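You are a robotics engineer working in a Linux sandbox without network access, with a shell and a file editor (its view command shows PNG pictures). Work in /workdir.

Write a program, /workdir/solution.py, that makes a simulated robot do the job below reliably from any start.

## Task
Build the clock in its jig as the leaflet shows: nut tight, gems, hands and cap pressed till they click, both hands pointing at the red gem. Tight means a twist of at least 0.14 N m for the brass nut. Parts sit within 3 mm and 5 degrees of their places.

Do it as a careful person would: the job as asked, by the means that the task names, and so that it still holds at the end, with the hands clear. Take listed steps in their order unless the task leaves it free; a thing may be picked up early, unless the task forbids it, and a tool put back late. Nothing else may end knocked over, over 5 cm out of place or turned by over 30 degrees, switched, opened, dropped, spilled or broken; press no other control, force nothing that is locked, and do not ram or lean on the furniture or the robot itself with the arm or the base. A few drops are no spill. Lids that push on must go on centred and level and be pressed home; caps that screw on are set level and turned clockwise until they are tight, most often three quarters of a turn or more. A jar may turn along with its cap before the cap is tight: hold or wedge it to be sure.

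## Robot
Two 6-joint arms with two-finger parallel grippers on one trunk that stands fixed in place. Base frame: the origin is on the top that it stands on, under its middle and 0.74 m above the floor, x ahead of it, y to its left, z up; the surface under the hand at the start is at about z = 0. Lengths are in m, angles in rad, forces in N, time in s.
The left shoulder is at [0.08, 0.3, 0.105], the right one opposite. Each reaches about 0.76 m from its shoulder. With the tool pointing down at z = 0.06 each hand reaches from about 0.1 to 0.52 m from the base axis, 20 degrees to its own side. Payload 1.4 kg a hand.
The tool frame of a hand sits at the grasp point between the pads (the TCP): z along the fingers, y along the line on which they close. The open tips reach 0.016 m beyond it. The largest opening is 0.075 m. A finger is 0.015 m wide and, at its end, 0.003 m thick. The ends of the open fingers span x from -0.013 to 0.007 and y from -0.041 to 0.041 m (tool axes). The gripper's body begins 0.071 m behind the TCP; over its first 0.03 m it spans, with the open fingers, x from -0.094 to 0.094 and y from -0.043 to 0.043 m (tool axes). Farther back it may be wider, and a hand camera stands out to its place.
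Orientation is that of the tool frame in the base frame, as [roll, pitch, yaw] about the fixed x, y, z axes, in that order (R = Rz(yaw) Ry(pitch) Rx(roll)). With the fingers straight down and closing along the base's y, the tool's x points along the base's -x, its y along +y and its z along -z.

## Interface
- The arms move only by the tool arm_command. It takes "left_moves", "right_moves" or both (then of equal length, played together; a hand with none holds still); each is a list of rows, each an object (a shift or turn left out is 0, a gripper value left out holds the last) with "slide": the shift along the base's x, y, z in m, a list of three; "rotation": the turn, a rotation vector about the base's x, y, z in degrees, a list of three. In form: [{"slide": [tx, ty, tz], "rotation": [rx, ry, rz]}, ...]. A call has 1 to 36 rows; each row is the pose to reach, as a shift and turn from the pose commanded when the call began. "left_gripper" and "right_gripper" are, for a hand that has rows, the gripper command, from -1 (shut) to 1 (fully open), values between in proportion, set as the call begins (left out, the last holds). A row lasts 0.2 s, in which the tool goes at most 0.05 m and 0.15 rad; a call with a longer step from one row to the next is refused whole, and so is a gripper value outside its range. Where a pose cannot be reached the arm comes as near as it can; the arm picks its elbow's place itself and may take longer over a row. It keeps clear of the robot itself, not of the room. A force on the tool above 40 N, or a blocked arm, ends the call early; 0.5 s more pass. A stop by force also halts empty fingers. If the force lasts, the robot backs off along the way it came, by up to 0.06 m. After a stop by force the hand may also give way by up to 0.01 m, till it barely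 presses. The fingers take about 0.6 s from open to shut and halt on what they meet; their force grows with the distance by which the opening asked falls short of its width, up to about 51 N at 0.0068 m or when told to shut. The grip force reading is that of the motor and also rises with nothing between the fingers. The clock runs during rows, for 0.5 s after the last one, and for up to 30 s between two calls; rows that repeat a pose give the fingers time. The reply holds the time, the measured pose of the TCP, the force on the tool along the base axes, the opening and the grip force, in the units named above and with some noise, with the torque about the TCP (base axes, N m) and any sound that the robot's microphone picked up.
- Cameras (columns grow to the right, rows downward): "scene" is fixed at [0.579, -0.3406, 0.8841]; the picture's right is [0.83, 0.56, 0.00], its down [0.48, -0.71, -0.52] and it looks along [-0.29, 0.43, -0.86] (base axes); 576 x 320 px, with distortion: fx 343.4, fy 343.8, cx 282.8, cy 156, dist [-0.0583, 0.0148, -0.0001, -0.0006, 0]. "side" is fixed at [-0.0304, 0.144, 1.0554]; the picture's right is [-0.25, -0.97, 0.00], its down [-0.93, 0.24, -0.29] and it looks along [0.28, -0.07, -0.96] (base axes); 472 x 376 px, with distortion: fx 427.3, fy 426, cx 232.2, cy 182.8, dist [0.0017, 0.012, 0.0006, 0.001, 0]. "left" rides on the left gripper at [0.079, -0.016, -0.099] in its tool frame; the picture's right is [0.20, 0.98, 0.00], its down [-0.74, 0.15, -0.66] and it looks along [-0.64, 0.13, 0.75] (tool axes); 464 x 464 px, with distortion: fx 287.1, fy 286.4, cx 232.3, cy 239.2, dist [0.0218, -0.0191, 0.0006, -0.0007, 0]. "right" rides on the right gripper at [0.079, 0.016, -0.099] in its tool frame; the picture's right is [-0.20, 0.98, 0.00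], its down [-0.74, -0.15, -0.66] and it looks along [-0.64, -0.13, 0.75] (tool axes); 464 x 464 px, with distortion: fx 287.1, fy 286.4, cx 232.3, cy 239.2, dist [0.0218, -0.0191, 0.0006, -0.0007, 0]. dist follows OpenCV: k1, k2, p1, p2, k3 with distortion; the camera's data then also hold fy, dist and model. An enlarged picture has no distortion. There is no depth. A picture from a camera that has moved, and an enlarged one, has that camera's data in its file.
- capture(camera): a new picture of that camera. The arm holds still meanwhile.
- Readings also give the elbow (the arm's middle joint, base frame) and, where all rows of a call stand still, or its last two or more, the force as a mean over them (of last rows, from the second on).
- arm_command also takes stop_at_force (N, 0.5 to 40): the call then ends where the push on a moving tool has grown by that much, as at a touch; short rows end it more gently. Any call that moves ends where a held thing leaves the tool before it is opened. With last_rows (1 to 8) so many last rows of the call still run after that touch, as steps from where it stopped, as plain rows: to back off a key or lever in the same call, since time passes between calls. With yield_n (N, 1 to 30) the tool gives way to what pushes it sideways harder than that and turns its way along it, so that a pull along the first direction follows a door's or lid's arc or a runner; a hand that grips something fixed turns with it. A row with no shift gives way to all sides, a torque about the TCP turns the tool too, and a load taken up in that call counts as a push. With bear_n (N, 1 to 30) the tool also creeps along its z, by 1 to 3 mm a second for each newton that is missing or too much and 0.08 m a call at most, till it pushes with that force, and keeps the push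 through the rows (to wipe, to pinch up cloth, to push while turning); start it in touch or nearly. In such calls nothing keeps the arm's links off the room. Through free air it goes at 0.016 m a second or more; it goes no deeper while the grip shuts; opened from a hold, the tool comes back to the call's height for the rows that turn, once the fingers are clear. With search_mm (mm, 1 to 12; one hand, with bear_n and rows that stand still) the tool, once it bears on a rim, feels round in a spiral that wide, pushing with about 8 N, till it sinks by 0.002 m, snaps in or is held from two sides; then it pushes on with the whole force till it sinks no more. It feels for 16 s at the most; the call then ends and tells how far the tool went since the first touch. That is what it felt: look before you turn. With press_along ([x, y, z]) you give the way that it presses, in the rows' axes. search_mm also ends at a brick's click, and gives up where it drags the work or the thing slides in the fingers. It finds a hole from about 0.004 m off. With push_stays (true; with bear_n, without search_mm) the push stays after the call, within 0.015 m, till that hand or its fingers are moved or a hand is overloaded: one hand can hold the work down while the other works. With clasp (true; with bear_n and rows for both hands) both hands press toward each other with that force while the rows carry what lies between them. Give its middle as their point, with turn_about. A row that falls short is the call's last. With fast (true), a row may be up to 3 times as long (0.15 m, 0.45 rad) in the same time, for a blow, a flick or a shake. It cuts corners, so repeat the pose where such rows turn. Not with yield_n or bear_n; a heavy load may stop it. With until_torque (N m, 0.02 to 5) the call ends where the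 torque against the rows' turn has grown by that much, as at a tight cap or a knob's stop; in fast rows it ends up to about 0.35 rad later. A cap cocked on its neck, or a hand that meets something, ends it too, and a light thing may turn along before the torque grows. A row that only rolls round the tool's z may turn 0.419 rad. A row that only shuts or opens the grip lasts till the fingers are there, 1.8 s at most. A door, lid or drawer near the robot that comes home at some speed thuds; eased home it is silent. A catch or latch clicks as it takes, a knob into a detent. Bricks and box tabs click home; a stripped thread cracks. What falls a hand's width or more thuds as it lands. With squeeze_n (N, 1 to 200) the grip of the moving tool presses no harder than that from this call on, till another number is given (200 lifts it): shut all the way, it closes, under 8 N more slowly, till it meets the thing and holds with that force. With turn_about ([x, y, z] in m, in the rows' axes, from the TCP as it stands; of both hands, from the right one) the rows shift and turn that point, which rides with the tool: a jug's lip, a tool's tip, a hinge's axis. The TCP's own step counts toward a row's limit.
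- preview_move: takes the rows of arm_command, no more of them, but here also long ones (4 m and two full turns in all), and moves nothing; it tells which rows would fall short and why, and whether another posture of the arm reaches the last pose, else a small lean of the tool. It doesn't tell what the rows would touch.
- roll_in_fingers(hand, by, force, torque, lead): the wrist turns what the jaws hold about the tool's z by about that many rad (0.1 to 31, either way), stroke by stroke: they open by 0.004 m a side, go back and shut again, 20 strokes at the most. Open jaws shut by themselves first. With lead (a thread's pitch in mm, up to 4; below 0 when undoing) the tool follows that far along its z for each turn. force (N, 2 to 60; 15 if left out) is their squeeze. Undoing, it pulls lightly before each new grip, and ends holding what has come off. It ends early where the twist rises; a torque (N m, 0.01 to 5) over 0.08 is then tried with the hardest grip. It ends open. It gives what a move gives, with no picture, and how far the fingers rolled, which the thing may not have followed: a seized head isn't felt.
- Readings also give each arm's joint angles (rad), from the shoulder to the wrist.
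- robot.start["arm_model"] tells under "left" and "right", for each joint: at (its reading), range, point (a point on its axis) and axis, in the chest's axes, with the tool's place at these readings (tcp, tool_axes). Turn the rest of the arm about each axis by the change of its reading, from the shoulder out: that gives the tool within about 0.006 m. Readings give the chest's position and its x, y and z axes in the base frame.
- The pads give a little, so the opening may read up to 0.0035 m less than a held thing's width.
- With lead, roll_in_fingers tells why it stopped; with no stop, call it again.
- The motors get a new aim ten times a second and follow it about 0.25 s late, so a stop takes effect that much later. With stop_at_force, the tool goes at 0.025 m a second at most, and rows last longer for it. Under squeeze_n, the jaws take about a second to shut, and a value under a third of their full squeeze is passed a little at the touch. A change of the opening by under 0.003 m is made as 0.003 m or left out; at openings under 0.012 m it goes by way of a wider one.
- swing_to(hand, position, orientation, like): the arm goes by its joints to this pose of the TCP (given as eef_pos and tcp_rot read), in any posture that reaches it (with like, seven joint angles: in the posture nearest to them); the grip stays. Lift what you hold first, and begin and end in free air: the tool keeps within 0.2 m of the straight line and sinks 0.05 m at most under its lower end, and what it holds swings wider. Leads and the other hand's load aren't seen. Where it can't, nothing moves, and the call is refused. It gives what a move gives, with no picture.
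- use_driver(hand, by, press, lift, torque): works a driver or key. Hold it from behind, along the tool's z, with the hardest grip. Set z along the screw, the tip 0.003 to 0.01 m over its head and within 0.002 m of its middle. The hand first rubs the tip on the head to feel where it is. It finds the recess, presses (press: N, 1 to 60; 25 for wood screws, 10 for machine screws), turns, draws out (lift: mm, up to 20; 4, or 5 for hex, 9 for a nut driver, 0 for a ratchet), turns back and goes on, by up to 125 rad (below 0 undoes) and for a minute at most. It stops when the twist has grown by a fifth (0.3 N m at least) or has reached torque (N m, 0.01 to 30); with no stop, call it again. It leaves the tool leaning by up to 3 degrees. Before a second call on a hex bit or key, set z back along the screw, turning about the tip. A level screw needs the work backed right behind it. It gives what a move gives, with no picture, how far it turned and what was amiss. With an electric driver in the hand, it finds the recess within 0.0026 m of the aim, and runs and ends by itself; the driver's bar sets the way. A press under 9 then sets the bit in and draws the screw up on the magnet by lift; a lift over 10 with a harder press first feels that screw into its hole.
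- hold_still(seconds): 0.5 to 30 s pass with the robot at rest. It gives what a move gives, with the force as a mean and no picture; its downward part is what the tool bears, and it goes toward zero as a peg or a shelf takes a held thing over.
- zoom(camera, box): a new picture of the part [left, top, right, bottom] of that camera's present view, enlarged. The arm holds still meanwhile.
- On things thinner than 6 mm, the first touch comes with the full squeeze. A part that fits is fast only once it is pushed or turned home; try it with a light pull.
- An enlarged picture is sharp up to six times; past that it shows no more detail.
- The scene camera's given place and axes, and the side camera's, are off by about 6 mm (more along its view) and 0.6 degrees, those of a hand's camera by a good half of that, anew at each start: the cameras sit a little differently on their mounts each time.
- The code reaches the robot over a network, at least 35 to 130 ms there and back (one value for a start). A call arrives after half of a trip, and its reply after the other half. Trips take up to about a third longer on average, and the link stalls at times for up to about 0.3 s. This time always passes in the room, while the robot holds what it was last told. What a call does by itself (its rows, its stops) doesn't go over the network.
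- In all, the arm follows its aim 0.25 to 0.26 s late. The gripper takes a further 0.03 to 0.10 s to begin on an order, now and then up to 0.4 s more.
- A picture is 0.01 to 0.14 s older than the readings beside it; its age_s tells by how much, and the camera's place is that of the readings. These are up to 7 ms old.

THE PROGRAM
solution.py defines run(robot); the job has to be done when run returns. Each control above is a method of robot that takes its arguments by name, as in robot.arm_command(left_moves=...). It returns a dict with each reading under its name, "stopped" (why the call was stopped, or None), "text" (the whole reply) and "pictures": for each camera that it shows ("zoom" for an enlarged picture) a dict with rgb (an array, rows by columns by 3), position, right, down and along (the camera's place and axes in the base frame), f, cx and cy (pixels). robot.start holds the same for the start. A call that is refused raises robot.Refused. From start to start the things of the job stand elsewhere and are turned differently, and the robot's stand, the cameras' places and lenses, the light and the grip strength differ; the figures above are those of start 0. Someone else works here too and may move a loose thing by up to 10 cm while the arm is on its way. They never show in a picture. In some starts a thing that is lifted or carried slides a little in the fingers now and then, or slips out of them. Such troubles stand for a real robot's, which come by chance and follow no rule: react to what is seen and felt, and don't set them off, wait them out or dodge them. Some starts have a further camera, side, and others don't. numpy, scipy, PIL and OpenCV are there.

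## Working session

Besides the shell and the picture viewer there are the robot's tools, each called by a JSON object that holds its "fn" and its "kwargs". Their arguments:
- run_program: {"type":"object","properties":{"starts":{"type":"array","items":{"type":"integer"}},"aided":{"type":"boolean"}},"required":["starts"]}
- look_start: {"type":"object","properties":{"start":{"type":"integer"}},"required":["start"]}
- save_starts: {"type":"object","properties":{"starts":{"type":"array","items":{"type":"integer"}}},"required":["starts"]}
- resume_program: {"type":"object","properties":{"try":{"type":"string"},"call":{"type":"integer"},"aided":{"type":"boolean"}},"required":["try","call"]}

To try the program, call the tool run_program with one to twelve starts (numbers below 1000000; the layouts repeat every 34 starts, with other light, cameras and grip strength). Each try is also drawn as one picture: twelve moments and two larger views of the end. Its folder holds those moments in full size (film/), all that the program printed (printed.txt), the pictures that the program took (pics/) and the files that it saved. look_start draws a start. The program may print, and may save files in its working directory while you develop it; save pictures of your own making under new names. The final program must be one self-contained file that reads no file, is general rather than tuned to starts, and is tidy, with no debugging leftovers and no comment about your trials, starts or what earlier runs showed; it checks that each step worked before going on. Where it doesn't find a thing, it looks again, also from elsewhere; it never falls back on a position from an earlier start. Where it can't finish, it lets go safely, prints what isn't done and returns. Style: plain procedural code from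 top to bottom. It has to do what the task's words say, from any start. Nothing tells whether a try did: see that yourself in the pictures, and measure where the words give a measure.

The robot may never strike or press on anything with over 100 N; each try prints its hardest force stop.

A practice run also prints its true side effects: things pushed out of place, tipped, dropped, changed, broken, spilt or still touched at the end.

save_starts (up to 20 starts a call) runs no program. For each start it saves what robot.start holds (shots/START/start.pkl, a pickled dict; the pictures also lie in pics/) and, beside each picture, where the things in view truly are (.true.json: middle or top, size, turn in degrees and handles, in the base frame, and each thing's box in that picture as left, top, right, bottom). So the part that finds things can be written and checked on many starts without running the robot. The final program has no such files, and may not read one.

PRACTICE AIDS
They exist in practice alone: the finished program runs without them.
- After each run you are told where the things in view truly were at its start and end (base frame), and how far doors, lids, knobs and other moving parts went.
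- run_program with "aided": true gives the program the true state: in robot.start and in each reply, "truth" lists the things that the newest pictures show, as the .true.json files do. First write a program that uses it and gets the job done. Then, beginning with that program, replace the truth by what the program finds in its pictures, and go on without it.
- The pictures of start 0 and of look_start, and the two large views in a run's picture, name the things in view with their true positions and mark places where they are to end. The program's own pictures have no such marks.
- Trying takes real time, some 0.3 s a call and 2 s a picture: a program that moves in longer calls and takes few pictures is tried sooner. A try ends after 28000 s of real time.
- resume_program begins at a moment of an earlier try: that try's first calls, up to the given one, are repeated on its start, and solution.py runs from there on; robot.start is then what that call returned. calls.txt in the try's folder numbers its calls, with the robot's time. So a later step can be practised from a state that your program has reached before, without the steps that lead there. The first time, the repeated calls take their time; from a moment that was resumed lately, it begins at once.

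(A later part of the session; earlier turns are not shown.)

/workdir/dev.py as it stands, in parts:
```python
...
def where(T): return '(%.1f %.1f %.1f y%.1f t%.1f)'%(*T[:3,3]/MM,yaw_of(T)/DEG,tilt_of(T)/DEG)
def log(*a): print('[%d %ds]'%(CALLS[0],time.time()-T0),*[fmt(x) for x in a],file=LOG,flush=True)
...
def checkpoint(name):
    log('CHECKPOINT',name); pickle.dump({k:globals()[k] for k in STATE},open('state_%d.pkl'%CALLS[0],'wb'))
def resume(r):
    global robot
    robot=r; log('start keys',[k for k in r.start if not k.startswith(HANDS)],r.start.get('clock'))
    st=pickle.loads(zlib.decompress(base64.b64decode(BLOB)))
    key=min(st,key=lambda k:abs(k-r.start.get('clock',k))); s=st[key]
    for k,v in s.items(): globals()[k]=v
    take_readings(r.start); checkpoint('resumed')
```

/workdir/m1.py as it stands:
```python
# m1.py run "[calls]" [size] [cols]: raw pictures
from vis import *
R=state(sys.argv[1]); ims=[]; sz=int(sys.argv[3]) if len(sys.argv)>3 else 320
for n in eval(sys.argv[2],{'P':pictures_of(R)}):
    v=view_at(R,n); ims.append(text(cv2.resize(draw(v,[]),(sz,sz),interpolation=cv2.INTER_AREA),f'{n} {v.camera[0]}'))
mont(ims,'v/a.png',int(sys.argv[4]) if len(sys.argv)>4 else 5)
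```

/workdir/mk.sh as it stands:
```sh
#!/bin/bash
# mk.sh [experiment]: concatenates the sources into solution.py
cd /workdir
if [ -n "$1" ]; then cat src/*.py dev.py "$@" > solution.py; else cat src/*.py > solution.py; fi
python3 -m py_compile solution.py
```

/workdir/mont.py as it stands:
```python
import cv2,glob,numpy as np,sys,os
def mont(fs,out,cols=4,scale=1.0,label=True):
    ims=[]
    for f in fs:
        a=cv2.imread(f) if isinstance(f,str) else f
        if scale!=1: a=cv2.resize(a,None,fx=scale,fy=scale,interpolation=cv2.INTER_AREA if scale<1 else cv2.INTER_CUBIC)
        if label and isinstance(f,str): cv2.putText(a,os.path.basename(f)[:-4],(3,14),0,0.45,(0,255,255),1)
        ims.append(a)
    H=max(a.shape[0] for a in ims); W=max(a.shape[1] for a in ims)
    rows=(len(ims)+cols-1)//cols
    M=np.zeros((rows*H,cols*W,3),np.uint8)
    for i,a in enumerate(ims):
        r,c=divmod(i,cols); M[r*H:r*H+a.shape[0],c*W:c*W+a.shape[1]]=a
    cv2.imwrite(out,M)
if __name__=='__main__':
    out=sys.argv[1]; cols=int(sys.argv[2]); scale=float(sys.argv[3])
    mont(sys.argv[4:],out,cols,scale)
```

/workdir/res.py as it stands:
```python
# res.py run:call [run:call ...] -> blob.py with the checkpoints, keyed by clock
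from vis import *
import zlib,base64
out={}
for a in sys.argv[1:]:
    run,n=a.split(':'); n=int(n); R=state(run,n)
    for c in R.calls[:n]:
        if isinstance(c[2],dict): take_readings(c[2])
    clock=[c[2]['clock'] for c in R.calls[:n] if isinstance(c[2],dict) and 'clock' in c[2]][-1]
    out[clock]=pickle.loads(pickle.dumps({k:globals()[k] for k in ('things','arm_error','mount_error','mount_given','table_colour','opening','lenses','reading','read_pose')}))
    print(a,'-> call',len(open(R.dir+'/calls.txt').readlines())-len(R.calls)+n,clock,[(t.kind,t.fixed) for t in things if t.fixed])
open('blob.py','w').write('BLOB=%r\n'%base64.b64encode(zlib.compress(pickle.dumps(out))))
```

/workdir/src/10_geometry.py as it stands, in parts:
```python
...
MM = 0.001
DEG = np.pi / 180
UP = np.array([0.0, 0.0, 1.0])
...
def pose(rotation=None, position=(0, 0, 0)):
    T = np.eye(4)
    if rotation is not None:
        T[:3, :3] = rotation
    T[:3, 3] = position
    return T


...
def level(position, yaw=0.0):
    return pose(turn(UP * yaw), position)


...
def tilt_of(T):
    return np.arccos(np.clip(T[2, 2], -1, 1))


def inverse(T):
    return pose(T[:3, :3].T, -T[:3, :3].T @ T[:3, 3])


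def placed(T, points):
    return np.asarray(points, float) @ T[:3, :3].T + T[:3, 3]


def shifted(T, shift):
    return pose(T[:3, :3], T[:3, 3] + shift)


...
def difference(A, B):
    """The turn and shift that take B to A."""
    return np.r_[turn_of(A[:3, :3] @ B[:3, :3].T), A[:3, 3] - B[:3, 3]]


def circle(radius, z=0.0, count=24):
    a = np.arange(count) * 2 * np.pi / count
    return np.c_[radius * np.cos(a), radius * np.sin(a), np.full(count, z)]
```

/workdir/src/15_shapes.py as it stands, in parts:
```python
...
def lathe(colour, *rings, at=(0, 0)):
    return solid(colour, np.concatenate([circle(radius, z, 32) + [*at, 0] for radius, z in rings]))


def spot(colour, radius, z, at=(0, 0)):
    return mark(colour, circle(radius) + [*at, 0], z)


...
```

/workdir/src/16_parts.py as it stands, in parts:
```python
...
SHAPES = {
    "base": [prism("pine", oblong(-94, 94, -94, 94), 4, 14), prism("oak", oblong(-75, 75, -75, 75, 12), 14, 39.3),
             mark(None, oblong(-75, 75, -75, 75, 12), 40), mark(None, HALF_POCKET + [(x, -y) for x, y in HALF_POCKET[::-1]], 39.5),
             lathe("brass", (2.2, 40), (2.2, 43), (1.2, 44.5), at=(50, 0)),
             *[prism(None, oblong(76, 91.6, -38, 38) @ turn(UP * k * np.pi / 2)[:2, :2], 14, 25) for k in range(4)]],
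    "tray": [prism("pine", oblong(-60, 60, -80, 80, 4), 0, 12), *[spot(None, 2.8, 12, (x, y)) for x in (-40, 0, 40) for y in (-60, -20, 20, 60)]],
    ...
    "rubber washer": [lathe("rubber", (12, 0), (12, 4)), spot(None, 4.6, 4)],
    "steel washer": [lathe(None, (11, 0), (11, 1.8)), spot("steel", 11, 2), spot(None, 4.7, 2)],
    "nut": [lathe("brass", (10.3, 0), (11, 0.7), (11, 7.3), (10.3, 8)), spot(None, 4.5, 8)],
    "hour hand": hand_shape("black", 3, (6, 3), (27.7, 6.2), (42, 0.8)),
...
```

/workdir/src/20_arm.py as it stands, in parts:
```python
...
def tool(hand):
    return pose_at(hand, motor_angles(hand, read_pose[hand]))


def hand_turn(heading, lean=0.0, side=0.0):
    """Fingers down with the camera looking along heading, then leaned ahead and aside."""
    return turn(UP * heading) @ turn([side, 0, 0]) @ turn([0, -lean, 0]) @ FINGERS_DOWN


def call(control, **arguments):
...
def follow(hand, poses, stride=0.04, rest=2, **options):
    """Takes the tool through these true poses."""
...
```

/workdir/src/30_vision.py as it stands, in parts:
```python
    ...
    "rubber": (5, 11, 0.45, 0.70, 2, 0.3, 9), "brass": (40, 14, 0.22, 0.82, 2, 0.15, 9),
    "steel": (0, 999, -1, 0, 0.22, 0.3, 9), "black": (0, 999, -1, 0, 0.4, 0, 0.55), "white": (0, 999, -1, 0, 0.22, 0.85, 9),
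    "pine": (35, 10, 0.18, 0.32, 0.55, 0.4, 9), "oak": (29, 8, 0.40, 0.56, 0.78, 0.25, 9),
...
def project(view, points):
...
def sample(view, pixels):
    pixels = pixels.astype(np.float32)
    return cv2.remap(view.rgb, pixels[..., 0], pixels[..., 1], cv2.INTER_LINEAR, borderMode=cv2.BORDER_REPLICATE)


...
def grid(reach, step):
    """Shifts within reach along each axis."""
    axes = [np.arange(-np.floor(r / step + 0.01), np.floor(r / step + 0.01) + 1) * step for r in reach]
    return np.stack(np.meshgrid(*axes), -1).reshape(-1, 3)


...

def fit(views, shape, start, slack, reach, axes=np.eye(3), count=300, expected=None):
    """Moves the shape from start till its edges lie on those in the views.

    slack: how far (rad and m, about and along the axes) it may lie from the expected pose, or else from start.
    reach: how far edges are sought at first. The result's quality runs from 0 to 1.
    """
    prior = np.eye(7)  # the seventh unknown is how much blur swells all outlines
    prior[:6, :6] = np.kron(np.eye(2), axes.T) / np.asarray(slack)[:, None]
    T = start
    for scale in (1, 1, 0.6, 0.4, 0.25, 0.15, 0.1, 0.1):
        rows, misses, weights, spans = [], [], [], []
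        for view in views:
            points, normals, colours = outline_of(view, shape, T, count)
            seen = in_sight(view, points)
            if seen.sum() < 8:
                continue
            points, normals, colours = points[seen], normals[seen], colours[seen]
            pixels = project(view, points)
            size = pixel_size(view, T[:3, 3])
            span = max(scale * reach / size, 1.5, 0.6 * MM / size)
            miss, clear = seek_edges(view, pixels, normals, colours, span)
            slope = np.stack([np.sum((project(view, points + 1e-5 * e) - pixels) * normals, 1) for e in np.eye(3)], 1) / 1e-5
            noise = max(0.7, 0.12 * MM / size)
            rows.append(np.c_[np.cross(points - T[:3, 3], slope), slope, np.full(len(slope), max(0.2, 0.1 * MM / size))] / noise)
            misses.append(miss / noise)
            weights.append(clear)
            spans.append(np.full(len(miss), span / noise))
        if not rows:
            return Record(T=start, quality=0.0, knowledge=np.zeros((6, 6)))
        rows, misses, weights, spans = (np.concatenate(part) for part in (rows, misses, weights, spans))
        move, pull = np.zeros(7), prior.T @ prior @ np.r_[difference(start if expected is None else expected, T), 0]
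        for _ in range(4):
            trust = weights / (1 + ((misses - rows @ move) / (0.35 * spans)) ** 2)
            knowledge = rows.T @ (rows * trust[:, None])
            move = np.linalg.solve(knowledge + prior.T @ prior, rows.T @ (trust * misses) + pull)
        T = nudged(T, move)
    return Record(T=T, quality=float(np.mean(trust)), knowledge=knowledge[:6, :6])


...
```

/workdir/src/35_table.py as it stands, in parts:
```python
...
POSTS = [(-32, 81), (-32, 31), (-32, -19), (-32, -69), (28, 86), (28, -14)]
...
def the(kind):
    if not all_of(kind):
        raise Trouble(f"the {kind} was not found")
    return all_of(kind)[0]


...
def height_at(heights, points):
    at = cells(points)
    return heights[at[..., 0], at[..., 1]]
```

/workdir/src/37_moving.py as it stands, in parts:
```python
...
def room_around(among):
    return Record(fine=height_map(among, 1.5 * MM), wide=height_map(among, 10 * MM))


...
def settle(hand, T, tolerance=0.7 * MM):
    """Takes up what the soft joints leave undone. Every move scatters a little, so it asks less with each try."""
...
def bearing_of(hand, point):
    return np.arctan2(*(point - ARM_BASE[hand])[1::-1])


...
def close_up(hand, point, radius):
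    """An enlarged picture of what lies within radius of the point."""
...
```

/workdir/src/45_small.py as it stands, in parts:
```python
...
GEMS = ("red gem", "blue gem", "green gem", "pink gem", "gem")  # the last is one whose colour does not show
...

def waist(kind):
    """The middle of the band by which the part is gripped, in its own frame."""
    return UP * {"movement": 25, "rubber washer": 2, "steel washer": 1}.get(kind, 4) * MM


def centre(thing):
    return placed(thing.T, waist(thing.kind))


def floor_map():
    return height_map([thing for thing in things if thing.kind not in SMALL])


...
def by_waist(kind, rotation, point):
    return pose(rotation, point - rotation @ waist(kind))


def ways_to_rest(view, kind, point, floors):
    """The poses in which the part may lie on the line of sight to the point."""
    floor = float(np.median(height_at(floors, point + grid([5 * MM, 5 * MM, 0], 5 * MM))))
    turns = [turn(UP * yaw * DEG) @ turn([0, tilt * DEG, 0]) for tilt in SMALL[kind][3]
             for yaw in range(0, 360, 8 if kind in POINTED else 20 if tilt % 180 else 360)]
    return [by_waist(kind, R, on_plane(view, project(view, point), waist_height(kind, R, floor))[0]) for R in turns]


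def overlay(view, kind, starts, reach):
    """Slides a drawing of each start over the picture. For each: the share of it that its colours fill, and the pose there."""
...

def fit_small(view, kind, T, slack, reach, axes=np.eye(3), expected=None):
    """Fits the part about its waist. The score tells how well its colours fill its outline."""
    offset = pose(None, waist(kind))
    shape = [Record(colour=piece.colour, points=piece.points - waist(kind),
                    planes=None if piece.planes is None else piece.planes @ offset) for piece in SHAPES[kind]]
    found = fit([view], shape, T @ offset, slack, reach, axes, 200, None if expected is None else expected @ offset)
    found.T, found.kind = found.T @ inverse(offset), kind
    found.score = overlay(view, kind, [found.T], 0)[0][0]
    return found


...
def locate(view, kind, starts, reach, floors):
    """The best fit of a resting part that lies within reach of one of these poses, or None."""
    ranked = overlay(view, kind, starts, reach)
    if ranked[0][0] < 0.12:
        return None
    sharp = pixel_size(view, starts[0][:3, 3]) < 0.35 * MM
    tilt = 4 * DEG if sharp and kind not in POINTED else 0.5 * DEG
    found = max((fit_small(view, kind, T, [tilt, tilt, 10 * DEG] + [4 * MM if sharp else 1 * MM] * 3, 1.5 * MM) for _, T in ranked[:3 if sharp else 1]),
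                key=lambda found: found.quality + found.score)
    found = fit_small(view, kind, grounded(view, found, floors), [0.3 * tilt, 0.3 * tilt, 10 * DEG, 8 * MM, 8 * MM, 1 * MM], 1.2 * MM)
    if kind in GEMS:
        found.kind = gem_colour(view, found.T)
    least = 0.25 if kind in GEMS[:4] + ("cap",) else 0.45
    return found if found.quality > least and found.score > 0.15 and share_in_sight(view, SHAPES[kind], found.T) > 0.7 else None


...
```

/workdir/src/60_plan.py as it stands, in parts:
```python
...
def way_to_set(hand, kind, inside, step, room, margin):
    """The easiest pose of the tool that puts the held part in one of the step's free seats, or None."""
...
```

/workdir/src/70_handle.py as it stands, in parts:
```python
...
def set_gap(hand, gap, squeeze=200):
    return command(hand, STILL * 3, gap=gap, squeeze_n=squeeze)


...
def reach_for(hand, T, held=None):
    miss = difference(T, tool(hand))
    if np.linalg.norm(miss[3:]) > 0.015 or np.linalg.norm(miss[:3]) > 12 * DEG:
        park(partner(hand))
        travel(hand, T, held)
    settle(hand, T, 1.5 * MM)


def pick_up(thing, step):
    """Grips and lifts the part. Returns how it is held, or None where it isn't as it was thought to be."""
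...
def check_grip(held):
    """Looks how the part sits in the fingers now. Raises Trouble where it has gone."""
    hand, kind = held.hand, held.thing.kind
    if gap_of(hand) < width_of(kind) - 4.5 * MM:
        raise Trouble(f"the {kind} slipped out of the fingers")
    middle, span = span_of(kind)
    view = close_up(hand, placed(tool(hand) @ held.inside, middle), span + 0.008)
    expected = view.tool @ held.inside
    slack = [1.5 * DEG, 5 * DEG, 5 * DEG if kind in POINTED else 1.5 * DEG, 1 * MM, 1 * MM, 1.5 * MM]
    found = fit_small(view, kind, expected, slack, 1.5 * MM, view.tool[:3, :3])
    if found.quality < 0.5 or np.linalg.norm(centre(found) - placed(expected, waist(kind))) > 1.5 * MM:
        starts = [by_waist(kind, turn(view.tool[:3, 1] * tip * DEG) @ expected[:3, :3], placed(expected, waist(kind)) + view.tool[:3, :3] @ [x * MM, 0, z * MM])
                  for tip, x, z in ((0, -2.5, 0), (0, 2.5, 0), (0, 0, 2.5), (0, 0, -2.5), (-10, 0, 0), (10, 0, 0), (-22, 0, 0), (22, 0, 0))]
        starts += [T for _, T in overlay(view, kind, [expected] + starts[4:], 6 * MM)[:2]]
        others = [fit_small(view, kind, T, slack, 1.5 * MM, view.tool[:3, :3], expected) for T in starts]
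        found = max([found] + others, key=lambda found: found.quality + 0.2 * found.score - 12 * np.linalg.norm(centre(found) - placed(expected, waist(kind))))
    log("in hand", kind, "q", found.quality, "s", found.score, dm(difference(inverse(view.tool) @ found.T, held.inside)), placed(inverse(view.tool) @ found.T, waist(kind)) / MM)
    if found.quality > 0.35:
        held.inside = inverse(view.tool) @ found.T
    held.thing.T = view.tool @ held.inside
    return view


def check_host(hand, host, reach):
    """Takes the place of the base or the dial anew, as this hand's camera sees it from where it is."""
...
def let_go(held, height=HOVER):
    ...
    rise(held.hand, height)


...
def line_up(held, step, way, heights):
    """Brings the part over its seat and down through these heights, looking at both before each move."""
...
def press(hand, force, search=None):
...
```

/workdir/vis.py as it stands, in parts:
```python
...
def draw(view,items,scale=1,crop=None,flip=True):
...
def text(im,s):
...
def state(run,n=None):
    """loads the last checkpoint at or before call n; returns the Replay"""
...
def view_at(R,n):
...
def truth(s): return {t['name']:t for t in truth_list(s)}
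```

View /workdir/v/a.png

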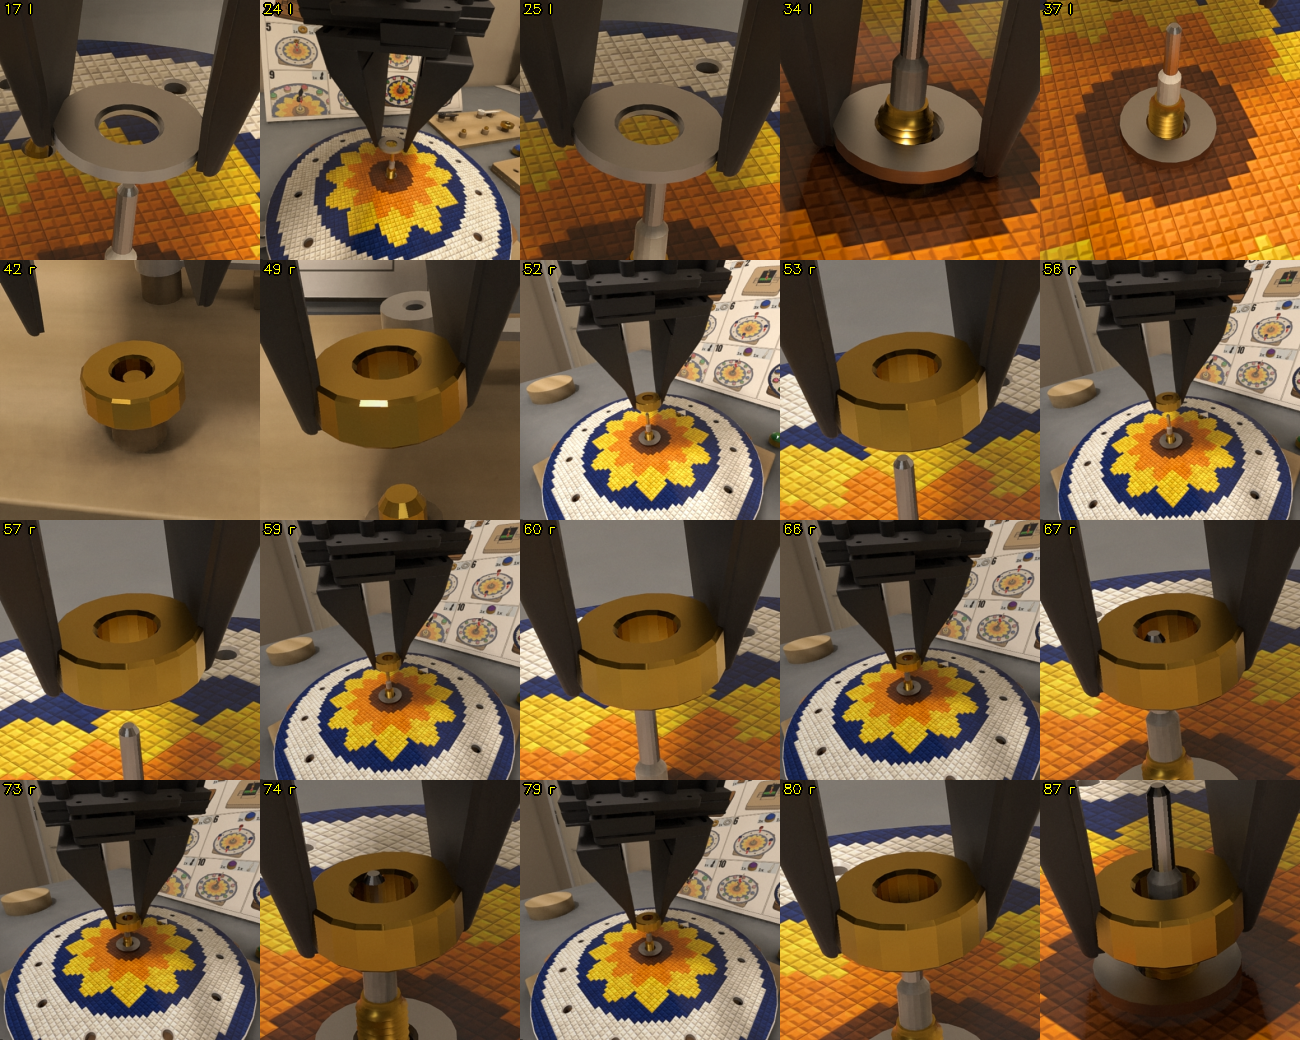

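```bash
cd /workdir && cat > h1.py <<'EOF'
from vis import *
R=state('018_start0'); kind='nut'; ims=[]
for n,w in ((49,[1.4,-0.6,14.9]),(53,[3.7,-0.2,11.6]),(74,[1.4,-0.7,14.9])):
    v=view_at(R,n)
    if n==49: Rin=(inverse(v.tool))[:3,:3]
    inside=by_waist(kind,Rin,np.array(w)*MM); E=v.tool@inside
    f=fit_small(v,kind,E,[1.5*DEG,5*DEG,1.5*DEG,1*MM,1*MM,1.5*MM],1.5*MM,v.tool[:3,:3],E)
    I=inverse(v.tool)@f.T
    print(n,f.quality,f.score,placed(I,waist(kind))/MM,difference(I,inside)[:3]/DEG,v.raw.shape,v.gap)
    ims.append(text(draw(v,[(SHAPES[kind],f.T)],2,crop=620),f'{n} fit'))
ims.append(draw(view_at(R,87),[],2)[150:770,150:770])
mont(ims,'v/a.png',2)
print(truth(0)['brass nut'])
EOF
python3 h1.py
```

```text
49 0.7868143092883367 0.7440541654299525 [ 1.19 -0.64 15.25] [-0.41 -0.78 -0.66] (464, 464, 3) 0.0194
53 0.6834155748462268 0.6308168811077105 [ 3.21 -0.26 12.42] [-0.23  0.79 -0.57] (464, 464, 3) 0.0194
74 0.6517675230474936 0.7595419527304293 [ 1.14 -0.6  15.38] [-0.47 -1.79 -0.02] (464, 464, 3) 0.0192
{'name': 'brass nut', 'centre': [0.422, -0.135, 0.022], 'size': [0.022, 0.022, 0.008], 'yaw': -90.0, 'tilt': 0, 'foot_top_z': [0.018, 0.026]}
```

View /workdir/v/a.png

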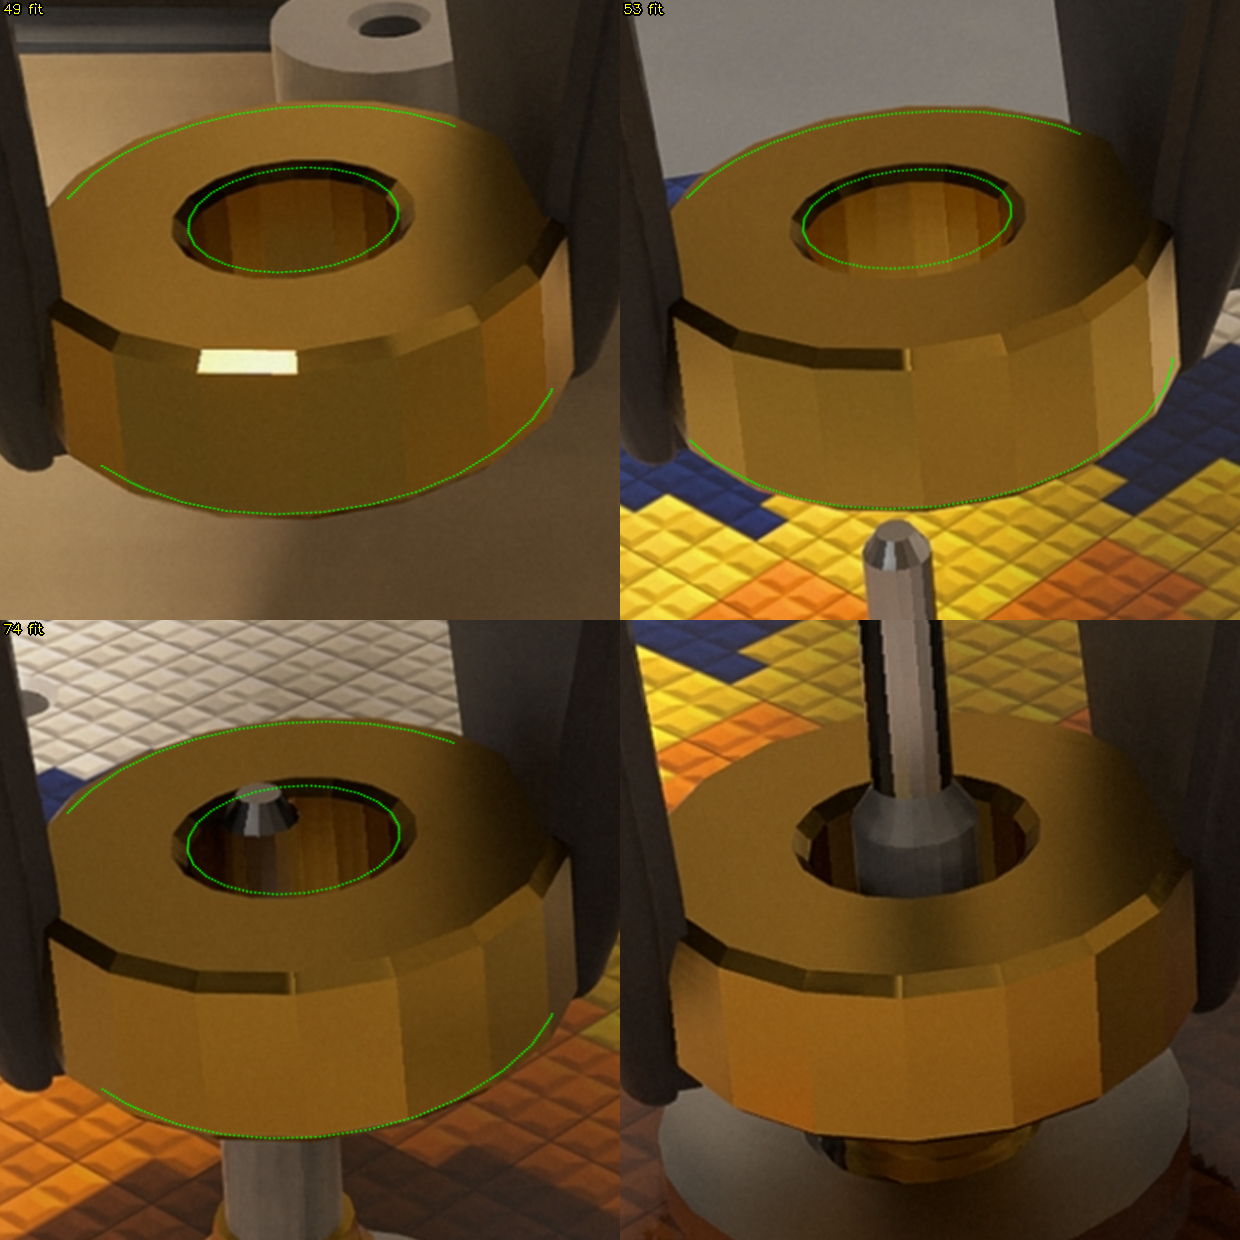

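```bash
cd /workdir && python3 - <<'EOF'
p='src/30_vision.py'; s=open(p).read()
s=s.replace('''def fit(views, shape, start, slack, reach, axes=np.eye(3), count=300, expected=None):''','''def fit(views, shape, start, slack, reach, axes=np.eye(3), count=300, expected=None, size_doubt=0.0):''')
s=s.replace('''    prior = np.eye(7)  # the seventh unknown is how much blur swells all outlines
''','''    prior = np.eye(8)  # the last two unknowns are how much blur swells all outlines, and how much larger the thing looks than it is
''')
s=s.replace('''            rows.append(np.c_[np.cross(points - T[:3, 3], slope), slope, np.full(len(slope), max(0.2, 0.1 * MM / size))] / noise)
''','''            arms = points - T[:3, 3]
            swell = np.full(len(slope), max(0.2, 0.1 * MM / size))
            rows.append(np.c_[np.cross(arms, slope), slope, swell, size_doubt * np.sum(arms * slope, axis=1)] / noise)
''')
s=s.replace('''np.zeros(7), prior.T @ prior @ np.r_[difference(start if expected is None else expected, T), 0]''','''np.zeros(8), prior.T @ prior @ np.r_[difference(start if expected is None else expected, T), 0, 0]''')
open(p,'w').write(s)
p='src/45_small.py'; s=open(p).read()
s=s.replace('''None if expected is None else expected @ offset)''','''None if expected is None else expected @ offset, SIZE_DOUBT)''')
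s=s.replace('''def waist(kind):''','''SIZE_DOUBT = 0.025


def waist(kind):''')
open(p,'w').write(s)
p='src/16_parts.py'; s=open(p).read()
s=s.replace('spot(None, 4.7, 2)','spot(None, 4.85, 2)').replace('lathe("brass", (10.3, 0), (11, 0.7), (11, 7.3), (10.3, 8)), spot(None, 4.5, 8)','lathe("brass", (10.3, 0), (10.9, 0.6), (10.9, 7.4), (10.3, 8)), spot(None, 4.85, 8)')
open(p,'w').write(s)
EOF
cat > h1.py <<'EOF'
from vis import *
import vis
ims=[]
for run,kind,ns,w in (('018_start0','nut',(49,53,57,60,67,74,80),[3.2,0,13.4]),('018_start0','steel washer',(13,17,25,34),[3,0,14.3]),('017_start0','steel washer',(15,19,24,33,41),[3,0,13.2])):
  R=state(run)
  for sd in (0.0,0.025):
   vis.SIZE_DOUBT=sd
   for sy in (1,0.12):
    out=[]
    for n in ns:
        v=view_at(R,n)
        if n==ns[0]: Rin=(inverse(v.tool))[:3,:3]
        inside=by_waist(kind,Rin,np.array(w)*MM); E=v.tool@inside
        f=fit_small(v,kind,E,[1.5*DEG,3*DEG,1.5*DEG,3*MM,sy*MM,3*MM],2.5*MM,v.tool[:3,:3],E)
        I=inverse(v.tool)@f.T
        out.append('%s r%.0f q%.2f'%(np.round(placed(I,waist(kind))/MM,1),difference(I,inside)[1]/DEG,f.quality))
    print(kind,sd,sy,' | '.join(out))
R=state('018_start0',37)
for n,kind,p in ((5,'steel washer',[410.4,-82.6,18]),(42,'nut',[411.2,-132,18])):
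    v=view_at(R,n); fl=floor_map(); f=locate(v,kind,ways_to_rest(v,kind,np.array(p)*MM+waist(kind),fl),0.013,fl); print(kind,f.T[:3,3]/MM,f.quality)
EOF
python3 h1.py
```

```text
nut 0.0 1 [ 2.7 -0.4 13.1] r0 q0.88 | [ 3.8 -0.2 11.7] r0 q0.74 | [ 3.7 -0.2 11.7] r0 q0.78 | [ 4.1 -0.1 11.1] r0 q0.72 | [ 2.6 -0.4 13.2] r-0 q0.76 | [ 2.4 -0.5 13.6] r-0 q0.79 | [ 2.7 -0.4 13.1] r-0 q0.75
nut 0.0 0.12 [ 3.  -0.3 12.7] r0 q0.87 | [ 4.  -0.1 11.4] r0 q0.75 | [ 4.  -0.2 11.3] r0 q0.76 | [ 4.3 -0.1 10.9] r0 q0.73 | [ 3.2 -0.3 12.4] r-0 q0.75 | [ 2.9 -0.3 12.8] r0 q0.79 | [ 3.2 -0.2 12.5] r0 q0.74
nut 0.025 1 [ 2.8 -0.3 12.9] r0 q0.88 | [ 3.3 -0.3 12.4] r0 q0.75 | [ 3.3 -0.3 12.4] r0 q0.79 | [ 3.4 -0.3 12.1] r0 q0.72 | [ 2.9 -0.4 12.9] r-0 q0.76 | [ 2.8 -0.4 13. ] r-0 q0.78 | [ 2.9 -0.4 12.9] r-0 q0.74
nut 0.025 0.12 [ 4.4 -0.1 10.7] r1 q0.87 | [ 4.5 -0.1 10.7] r0 q0.75 | [ 4.6 -0.1 10.5] r0 q0.76 | [ 4.6 -0.1 10.4] r0 q0.72 | [ 4.5 -0.1 10.5] r0 q0.72 | [ 4.4 -0.1 10.7] r0 q0.78 | [ 4.3 -0.1 10.9] r1 q0.74
steel washer 0.0 1 [ 2.6  0.3 14.3] r-1 q0.64 | [12.2 -1.9 -1.4] r-11 q0.39 | [ 9.  -1.1  3.6] r-15 q0.37 | [ 2.7  0.3 14.2] r-1 q0.80
steel washer 0.0 0.12 [ 3.1  0.2 13.5] r-1 q0.64 | [ 6.2 -0.4  8.6] r-13 q0.43 | [ 4.9 -0.2 10.6] r-14 q0.40 | [ 3.1  0.2 13.6] r-1 q0.80
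steel washer 0.025 1 [ 2.7  0.3 14. ] r-1 q0.65 | [ 4.6 -0.1 10.9] r-13 q0.45 | [ 3.9  0.  12.1] r-14 q0.43 | [ 2.8  0.3 14. ] r-1 q0.80
steel washer 0.025 0.12 [ 4.   0.1 12.1] r-1 q0.66 | [ 4.4 -0.  11.2] r-13 q0.44 | [ 4. -0. 12.] r-14 q0.44 | [ 4.   0.1 12.1] r-1 q0.81
steel washer 0.0 1 [ 1.4  0.4 11.4] r-2 q0.63 | [12.2 -3.3 -2.2] r-2 q0.35 | [17.1 -3.7 -9.3] r2 q0.40 | [12.7 -3.7 -3.9] r-3 q0.33 | [ 23.3  -4.6 -20.2] r0 q0.34
steel washer 0.0 0.12 [ 2.   0.3 10.6] r-2 q0.63 | [ 3.2  0.  11.6] r-2 q0.38 | [ 5.1 -0.3  7.5] r-6 q0.60 | [ 2.7 -0.  10.4] r-9 q0.45 | [ 3.9 -0.   8.6] r-10 q0.50
steel washer 0.025 1 [ 1.4  0.4 11.5] r-2 q0.63 | [ 3.1 -0.1 10.3] r-8 q0.46 | [ 3.8 -0.1  9.4] r-7 q0.60 | [ 3.1 -0.4  9.4] r-12 q0.44 | [ 2.6  0.2 10.4] r-10 q0.47
steel washer 0.025 0.12 [3.  0.1 9.2] r-2 q0.64 | [-1.9 -0.1 21.1] r2 q0.33 | [ 3.  -0.  10.5] r-7 q0.60 | [ 0.9 -0.1 13.8] r-8 q0.38 | [ 0.7 -0.  13.7] r-9 q0.42
steel washer [412.51 -81.27  17.87] 0.6796770308288342
nut [ 423.34 -129.6     8.72] 0.6007283566754638
```

```bash
cd /workdir && cat > h2.py <<'EOF'
from vis import *
ims=[]
kind='steel washer'
for run,ns,w in (('018_start0',(13,17,25,34),[4,0.1,12.1]),('017_start0',(15,19,24,33,41),[3,0.1,9.2])):
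  R=state(run)
  for n in ns:
        v=view_at(R,n)
        if n==ns[0]: Rin=(inverse(v.tool))[:3,:3]
        E=v.tool@by_waist(kind,Rin,np.array(w)*MM)
        out=[]
        for r in (8,13.5):
            rgb=sample(v,project(v,placed(E,circle(r*MM,0.002,12)))[None]); hsv=cv2.cvtColor(rgb,cv2.COLOR_RGB2HSV)[0]
            out.append(np.percentile(hsv[:,1:],[15,50,85],axis=0).T.round(2).tolist())
        print(run,n,out)
EOF
python3 h2.py
```

```text
018_start0 13 [[[0.23, 0.23, 0.25], [0.64, 0.76, 0.76]], [[0.31, 0.39, 0.47], [0.26, 0.56, 0.77]]]
018_start0 17 [[[0.22, 0.22, 0.23], [0.74, 0.85, 0.88]], [[0.19, 0.25, 0.44], [0.25, 0.9, 1.1]]]
018_start0 25 [[[0.22, 0.23, 0.24], [0.67, 0.8, 0.83]], [[0.19, 0.28, 0.49], [0.26, 0.77, 0.95]]]
018_start0 34 [[[0.21, 0.22, 0.23], [0.63, 0.84, 0.94]], [[0.43, 0.64, 0.75], [0.12, 0.31, 0.77]]]
017_start0 15 [[[0.23, 0.24, 0.25], [0.58, 0.73, 0.74]], [[0.32, 0.37, 0.44], [0.25, 0.36, 0.7]]]
017_start0 19 [[[0.21, 0.22, 0.23], [0.73, 0.9, 0.94]], [[0.14, 0.22, 0.28], [0.28, 0.45, 1.13]]]
017_start0 24 [[[0.17, 0.2, 0.21], [0.73, 0.91, 0.95]], [[0.13, 0.23, 0.8], [0.33, 0.42, 0.84]]]
017_start0 33 [[[0.2, 0.21, 0.21], [0.76, 0.95, 0.98]], [[0.15, 0.25, 0.28], [0.32, 0.43, 0.98]]]
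017_start0 41 [[[0.19, 0.2, 0.21], [0.78, 0.96, 0.97]], [[0.15, 0.22, 0.28], [0.34, 0.46, 0.98]]]
```

```bash
cd /workdir && python3 - <<'EOF'
p='src/45_small.py'; s=open(p).read()
s=s.replace('''SIZE_DOUBT = 0.025


def waist(kind):''','''def waist(kind):''')
s=s.replace('expected @ offset, SIZE_DOUBT)','expected @ offset, size_doubt)').replace('axes=np.eye(3), expected=None):\n    """Fits the part about','axes=np.eye(3), expected=None, size_doubt=0.025):\n    """Fits the part about')
s=s.replace('''    found = max((fit_small(view, kind, T, [tilt, tilt, 10 * DEG] + [4 * MM if sharp else 1 * MM] * 3, 1.5 * MM) for _, T in ranked[:3 if sharp else 1]),
                key=lambda found: found.quality + found.score)
''','''    slack = [tilt, tilt, 10 * DEG] + [4 * MM if sharp else 1 * MM] * 3
    found = max((fit_small(view, kind, T, slack, 1.5 * MM, size_doubt=0.005) for _, T in ranked[:3 if sharp else 1]), key=lambda found: found.quality + found.score)
''')
open(p,'w').write(s)
p='src/30_vision.py'; s=open(p).read()
s=s.replace('"steel": (0, 999, -1, 0, 0.22, 0.3, 9)','"steel": (0, 999, -1, 0, 0.27, 0.3, 9)')
open(p,'w').write(s)
p='src/70_handle.py'; s=open(p).read()
s=s.replace('1 * MM, 1 * MM, 1.5 * MM]\n    found = fit_small(view, kind, expected, slack, 1.5 * MM, view.tool[:3, :3])','1.5 * MM, 0.15 * MM, 2 * MM]\n    found = fit_small(view, kind, expected, slack, 1.2 * MM, view.tool[:3, :3])')
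s=s.replace('''    expected = view.tool @ held.inside
''','''    expected = view.tool @ by_waist(kind, held.inside[:3, :3], placed(held.inside, waist(kind)) * [1, 0, 1])
''')
s=s.replace('[1.5 * DEG, 5 * DEG, 5 * DEG if kind','[1 * DEG, 3 * DEG, 5 * DEG if kind').replace('else 1.5 * DEG, 1.5 * MM, 0.15','else 1 * DEG, 1.5 * MM, 0.15')
open(p,'w').write(s)
EOF
cat > h1.py <<'EOF'
from vis import *
R=state('018_start0',37); print(where(the('board').T) if 0 else the('board').T[:3,3]/MM, placed(the('board').T,[[x*MM,y*MM,0] for x,y in POSTS])/MM)
for n,kind,p in ((5,'steel washer',[410.4,-82.6,18]),(42,'nut',[411.2,-132,18])):
    v=view_at(R,n); fl=floor_map(); f=locate(v,kind,ways_to_rest(v,kind,np.array(p)*MM+waist(kind),fl),0.013,fl); print(kind,f.T[:3,3]/MM,f.quality)
    st=ways_to_rest(v,kind,np.array(p)*MM+waist(kind),fl); print(st[0][:3,3]/MM); T=overlay(v,kind,st,0.013)[0][1]; print(T[:3,3]/MM)
    f=fit_small(v,kind,T,[4*DEG,4*DEG,10*DEG]+[4*MM]*3,1.5*MM,size_doubt=0.005); print(f.T[:3,3]/MM,tilt_of(f.T)/DEG)
EOF
python3 h1.py
```

```text
[ 444.43 -116.94    0.  ] [[ 411.52  -36.3     0.  ]
 [ 412.08  -86.3     0.  ]
 [ 412.65 -136.3     0.  ]
 [ 413.21 -186.29    0.  ]
 [ 471.46  -30.62    0.  ]
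 [ 472.59 -130.62    0.  ]]
steel washer [412.55 -81.31  17.81] 0.7621850138679225
[418.8 -89.3   8. ]
[420.57 -87.85   8.95]
[414.18 -82.55  15.92] 0.330503490587666
nut [ 411.56 -132.82   17.63] 0.8032114548360044
[ 424.05 -128.37    8.  ]
[ 423.77 -128.81    7.17]
[ 416.92 -131.43   13.53] 1.067344506186437
```

```bash
cd /workdir && python3 - <<'EOF'
p='src/45_small.py'; s=open(p).read()
s=s.replace('''    floor = float(np.median(height_at(floors, point + grid([5 * MM, 5 * MM, 0], 5 * MM))))
''','''    under = height_at(floors, point + grid([5 * MM, 5 * MM, 0], 5 * MM))
    floor = float(np.median(under) if kind in GEMS + ("cap", "movement") else under.max())
''')
open(p,'w').write(s)
EOF
cat > exp.py <<'EOF'
def run(r):
    resume(r)
    base,dial=the('base'),the('dial')
    step=Record(host=dial,seats=[level(0.006*UP)],entry=0.029)
    held=pick_up(the('nut'),step); check_grip(held)
    room=room_around([t for t in things if t is not held.thing and (not t.fixed or t is dial)])
    way=way_to_set(held.hand,'nut',held.inside,step,room,0.01)
    reach_for(held.hand,shifted(way.T,0.038*UP),held)
    seat=line_up(held,step,way,[0.032]); checkpoint('nut over')
    follow(held.hand,[seat@pose(None,UP*0.012)@inverse(held.inside)],0.004); log(placed(inverse(seat),(tool(held.hand)@held.inside)[:3,3])/MM)
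    r=press(held.hand,3); log(placed(inverse(seat),(tool(held.hand)@held.inside)[:3,3])/MM); check_grip(held)
    let_go(held,0.04); nut=held.thing; nut.fixed=True; checkpoint('nut on')
    hand='left'; set_gap(hand,0.031)
    over=lambda z: pose(hand_turn(bearing_of(hand,nut.T[:3,3])),nut.T[:3,3]+(0.016+z)*UP)
    reach_for(hand,over(0.035)); check_host(hand,dial,4*MM)
    v=close_up(hand,centre(nut),0.025)
    starts=[dial.T@level(z*MM*UP) for z in (6,8,10,12,14)]
    f=max((fit_small(v,'nut',T,[1*DEG]*3+[0.7*MM,0.7*MM,4*MM],1.5*MM) for T in starts),key=lambda f:f.quality); log('nut',inverse(dial.T)@f.T,f.quality); nut.T=f.T
    settle(hand,over(0.012),1*MM); settle(hand,over(0.0025)); checkpoint('at nut')
    for k in range(2):
        r=call('roll_in_fingers',hand=hand,by=6.3,force=15,torque=0.2,lead=1.0); log(r['text'][-700:]); log(inverse(dial.T)@tool(hand))
        v=close_up(hand,centre(nut),0.025)
        f=max((fit_small(v,'nut',T,[1*DEG]*3+[0.7*MM,0.7*MM,4*MM],1.5*MM) for T in starts),key=lambda f:f.quality); log('nut',inverse(dial.T)@f.T,f.quality); nut.T=f.T
    checkpoint('rolled')
EOF
python3 res.py 018_start0:37 && ./mk.sh blob.py exp.py
```

```text
018_start0:37 -> call 218 351.8 [('dial', True), ('rubber washer', True), ('steel washer', True), ('movement', True)]
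```

{"fn": "resume_program", "kwargs": {"try": "018_start0", "call": 218}}

```text
start 0: the program ran to its end; ended at 517 s after 48 calls; force stops 0; side effects: none; picture: runs/019_start0/film.png
truly, at the start (base frame, m): clock movement middle [0.172, 0.071, 0.027], turned -88.0 degrees; rubber washer middle [0.422, -0.035, 0.02], turned -90.0 degrees; clock dial middle [0.325, 0.429, 0.032], turned -76.0 degrees; steel washer middle [0.422, -0.085, 0.019], turned -90.0 degrees; brass nut middle [0.422, -0.135, 0.022], turned -90.0 degrees; hour hand middle [0.482, -0.048, 0.022], turned 180.0 degrees; minute hand middle [0.482, -0.158, 0.022], turned -180.0 degrees; centre cap middle [0.407, -0.207, 0.014], turned -137.0 degrees; green gem middle [0.292, -0.085, 0.017], turned -90.0 degrees; pink gem middle [0.332, -0.125, 0.017], turned -90.0 degrees; blue gem middle [0.171, -0.041, 0.008], turned 39.0 degrees; green gem middle [0.365, -0.231, 0.008], turned 16.0 degrees; pink gem middle [0.319, -0.276, 0.008], turned -114.0 degrees; blue gem middle [0.332, -0.085, 0.017], turned -90.0 degrees; green gem middle [0.252, -0.125, 0.017], turned -90.0 degrees; pink gem middle [0.292, -0.045, 0.017], turned -90.0 degrees
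truly, at the end (base frame, m): clock movement middle [0.332, 0.13, 0.047], turned -91.0 degrees; clock dial middle [0.338, 0.129, 0.042], turned -90.0 degrees; steel washer middle [0.338, 0.13, 0.045], turned -48.0 degrees; brass nut middle [0.338, 0.129, 0.054], turned -50.0 degrees; hour hand middle [0.483, -0.048, 0.022], turned 179.0 degrees; minute hand middle [0.483, -0.158, 0.022], turned 180.0 degrees; centre cap middle [0.407, -0.207, 0.014], turned -137.0 degrees; green gem middle [0.292, -0.085, 0.017], turned -90.0 degrees; pink gem middle [0.332, -0.125, 0.017], turned -90.0 degrees; blue gem middle [0.171, -0.041, 0.008], turned 39.0 degrees; green gem middle [0.365, -0.231, 0.008], turned 16.0 degrees; pink gem middle [0.319, -0.276, 0.008], turned -114.0 degrees; blue gem middle [0.332, -0.085, 0.017], turned -90.0 degrees; green gem middle [0.252, -0.125, 0.017], turned -90.0 degrees; pink gem middle [0.292, -0.045, 0.017], turned -90.0 degrees; blue gem middle [0.368, -0.1, 0.009], turned -63.0 degrees
```

```bash
cd /workdir && cat runs/019_start0/log.txt | cut -c1-420; python3 m1.py 019_start0 "P[-10:]" 260 5
```

```text
[0 60s] start keys ['stopped', 'text', 'clock', 'chest position', 'chest axes', '4.07 times; it has an f, cx and cy of its own', 'pictures', 'arm_model'] 351.8
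[0 60s] CHECKPOINT resumed
[0 61s] plan nut (411.2 -132.0 16.3 y1.0 t0.3) right (408.3 -133.2 34.5 y-157.1 t154.7) lean 25.0 direct True 0.59
[6 74s] inspect nut (412.0 -131.6 17.6 y-0.7 t1.1) q 0.79 s 0.88 moved [0.9, 0.5, 1.3]
[15 82s] at grasp r[-0.0, 0.0, 0.1] s[0.9, -0.3, 0.2]
[16 83s] gap 19.5 51.0 r[0.1, 0.1, -0.0] s[0.7, -0.7, -0.1]
[18 86s] in hand nut q 0.89 s 0.79 r[-0.3, -0.4, 0.1] s[-1.2, 0.1, 2.3] [1.3, 0.1, 16.7]
[21 94s] host dial q 0.54 r[0.5, 0.2, -0.0] s[1.0, 2.1, -0.7]
[22 94s] in hand nut q 0.75 s 0.73 r[-0.3, -1.4, 0.0] s[-0.2, -0.1, 0.6] [1.2, 0.0, 17.2]
[22 94s] off [-1.5, -1.4, 39.7] r[1.0, -0.8, -0.0] s[-0.
[29 105s] settled [-0.1, -0.5, 32.2]
[29 105s] CHECKPOINT nut over
[30 110s] [-0.0, 0.3, 12.8]
[31 121s] [-0.6, 1.2, 5.9]
[32 121s] in hand nut q 0.6 s 0.69 r[0.1, -0.3, -0.2] s[-1.7, 0.0, 0.2] [-0.6, 0.1, 17.4]
[34 125s] CHECKPOINT nut on
[40 138s] host dial q 0.57 r[-0.3, -0.2, -0.9] s[-1.4, 1.7, -0.0]
[41 138s] nut (0.0 -0.6 11.7 y0.1 t1.0) 0.6
[44 141s] CHECKPOINT at nut
[45 201s]   > roll_in_fingers {'hand': 'left', 'by': 6.3, 'force': 15, 'torque': 0.2, 'lead': 1.0} {'fingers rolled': 6.301, 'strokes': 4}
[45 201s]  force: [-1.58, 1.0, -0.62]
left_wrist_torque: [0.04, 0.01, 0.03]
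left_finger_gap: 0.0318
left_grasp_force: 0.0
left_joint angles: [0.571, 0.358, 0.0, 1.597, 1.129, 1.593, 0.099]
left_elbow: [0.1548, 0.239, 0.352]
right_eef_pos: [0.0582, -0.4639, 0.1651]
right_tcp_rot: [-3.133, 0.246, 1.592]
right_contact_force: [-0.1, -0.3, 0.4]
right_mean force: [0.21, -0.21, -0.02]
right_wrist_torque: [-0.01, 0.03, 0.01]
right_finger_gap: 0.0314
right_grasp_force: 0.2
right_joint angles: [-1.571, -0.452, 0.0, 1.997, 1.351, 1.574, -0.021]
right_elbow: [0.06, -0.205, 0.343]
chest position: [0.0001, -0.0, 0.1049]
chest axes: [[1.0, 0.0, 0.0], [0.0, 1.0, 0.0], [0.0, 0.0, 1.0]]
fingers rolled: 6.301
strokes: 4
[45 201s] (3.3 -3.1 33.9 y153.2 t179.3)
[46 202s] nut (-0.3 -1.3 12.2 y-0.7 t0.7) 0.51
[47 322s]   > roll_in_fingers {'hand': 'left', 'by': 6.3, 'force': 15, 'torque': 0.2, 'lead': 1.0} {'fingers rolled': 6.301, 'strokes': 6}
[47 322s] ce: [1.08, -0.59, 0.72]
left_wrist_torque: [-0.03, 0.02, 0.04]
left_finger_gap: 0.0314
left_grasp_force: 0.0
left_joint angles: [0.583, 0.344, 0.0, 1.623, 1.115, 1.606, 0.096]
left_elbow: [0.1509, 0.24, 0.3541]
right_eef_pos: [0.0584, -0.4634, 0.1652]
right_tcp_rot: [-3.133, 0.244, 1.59]
right_contact_force: [-0.6, -0.3, 0.9]
right_mean force: [0.02, -0.06, -0.22]
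right_wrist_torque: [-0.05, 0.02, 0.01]
right_finger_gap: 0.0314
right_grasp_force: 0.0
right_joint angles: [-1.571, -0.452, 0.0, 1.997, 1.353, 1.574, -0.019]
right_elbow: [0.0601, -0.2038, 0.3418]
chest position: [0.0001, -0.0, 0.1049]
chest axes: [[1.0, 0.0, 0.0], [0.0, 1.0, 0.0], [0.0, 0.0, 1.0]]
fingers rolled: 6.301
strokes: 6
[47 322s] (-0.7 -2.7 31.8 y152.2 t178.7)
[48 323s] nut (-0.7 -2.2 10.4 y-0.2 t0.6) 0.51
[48 323s] CHECKPOINT rolled
```

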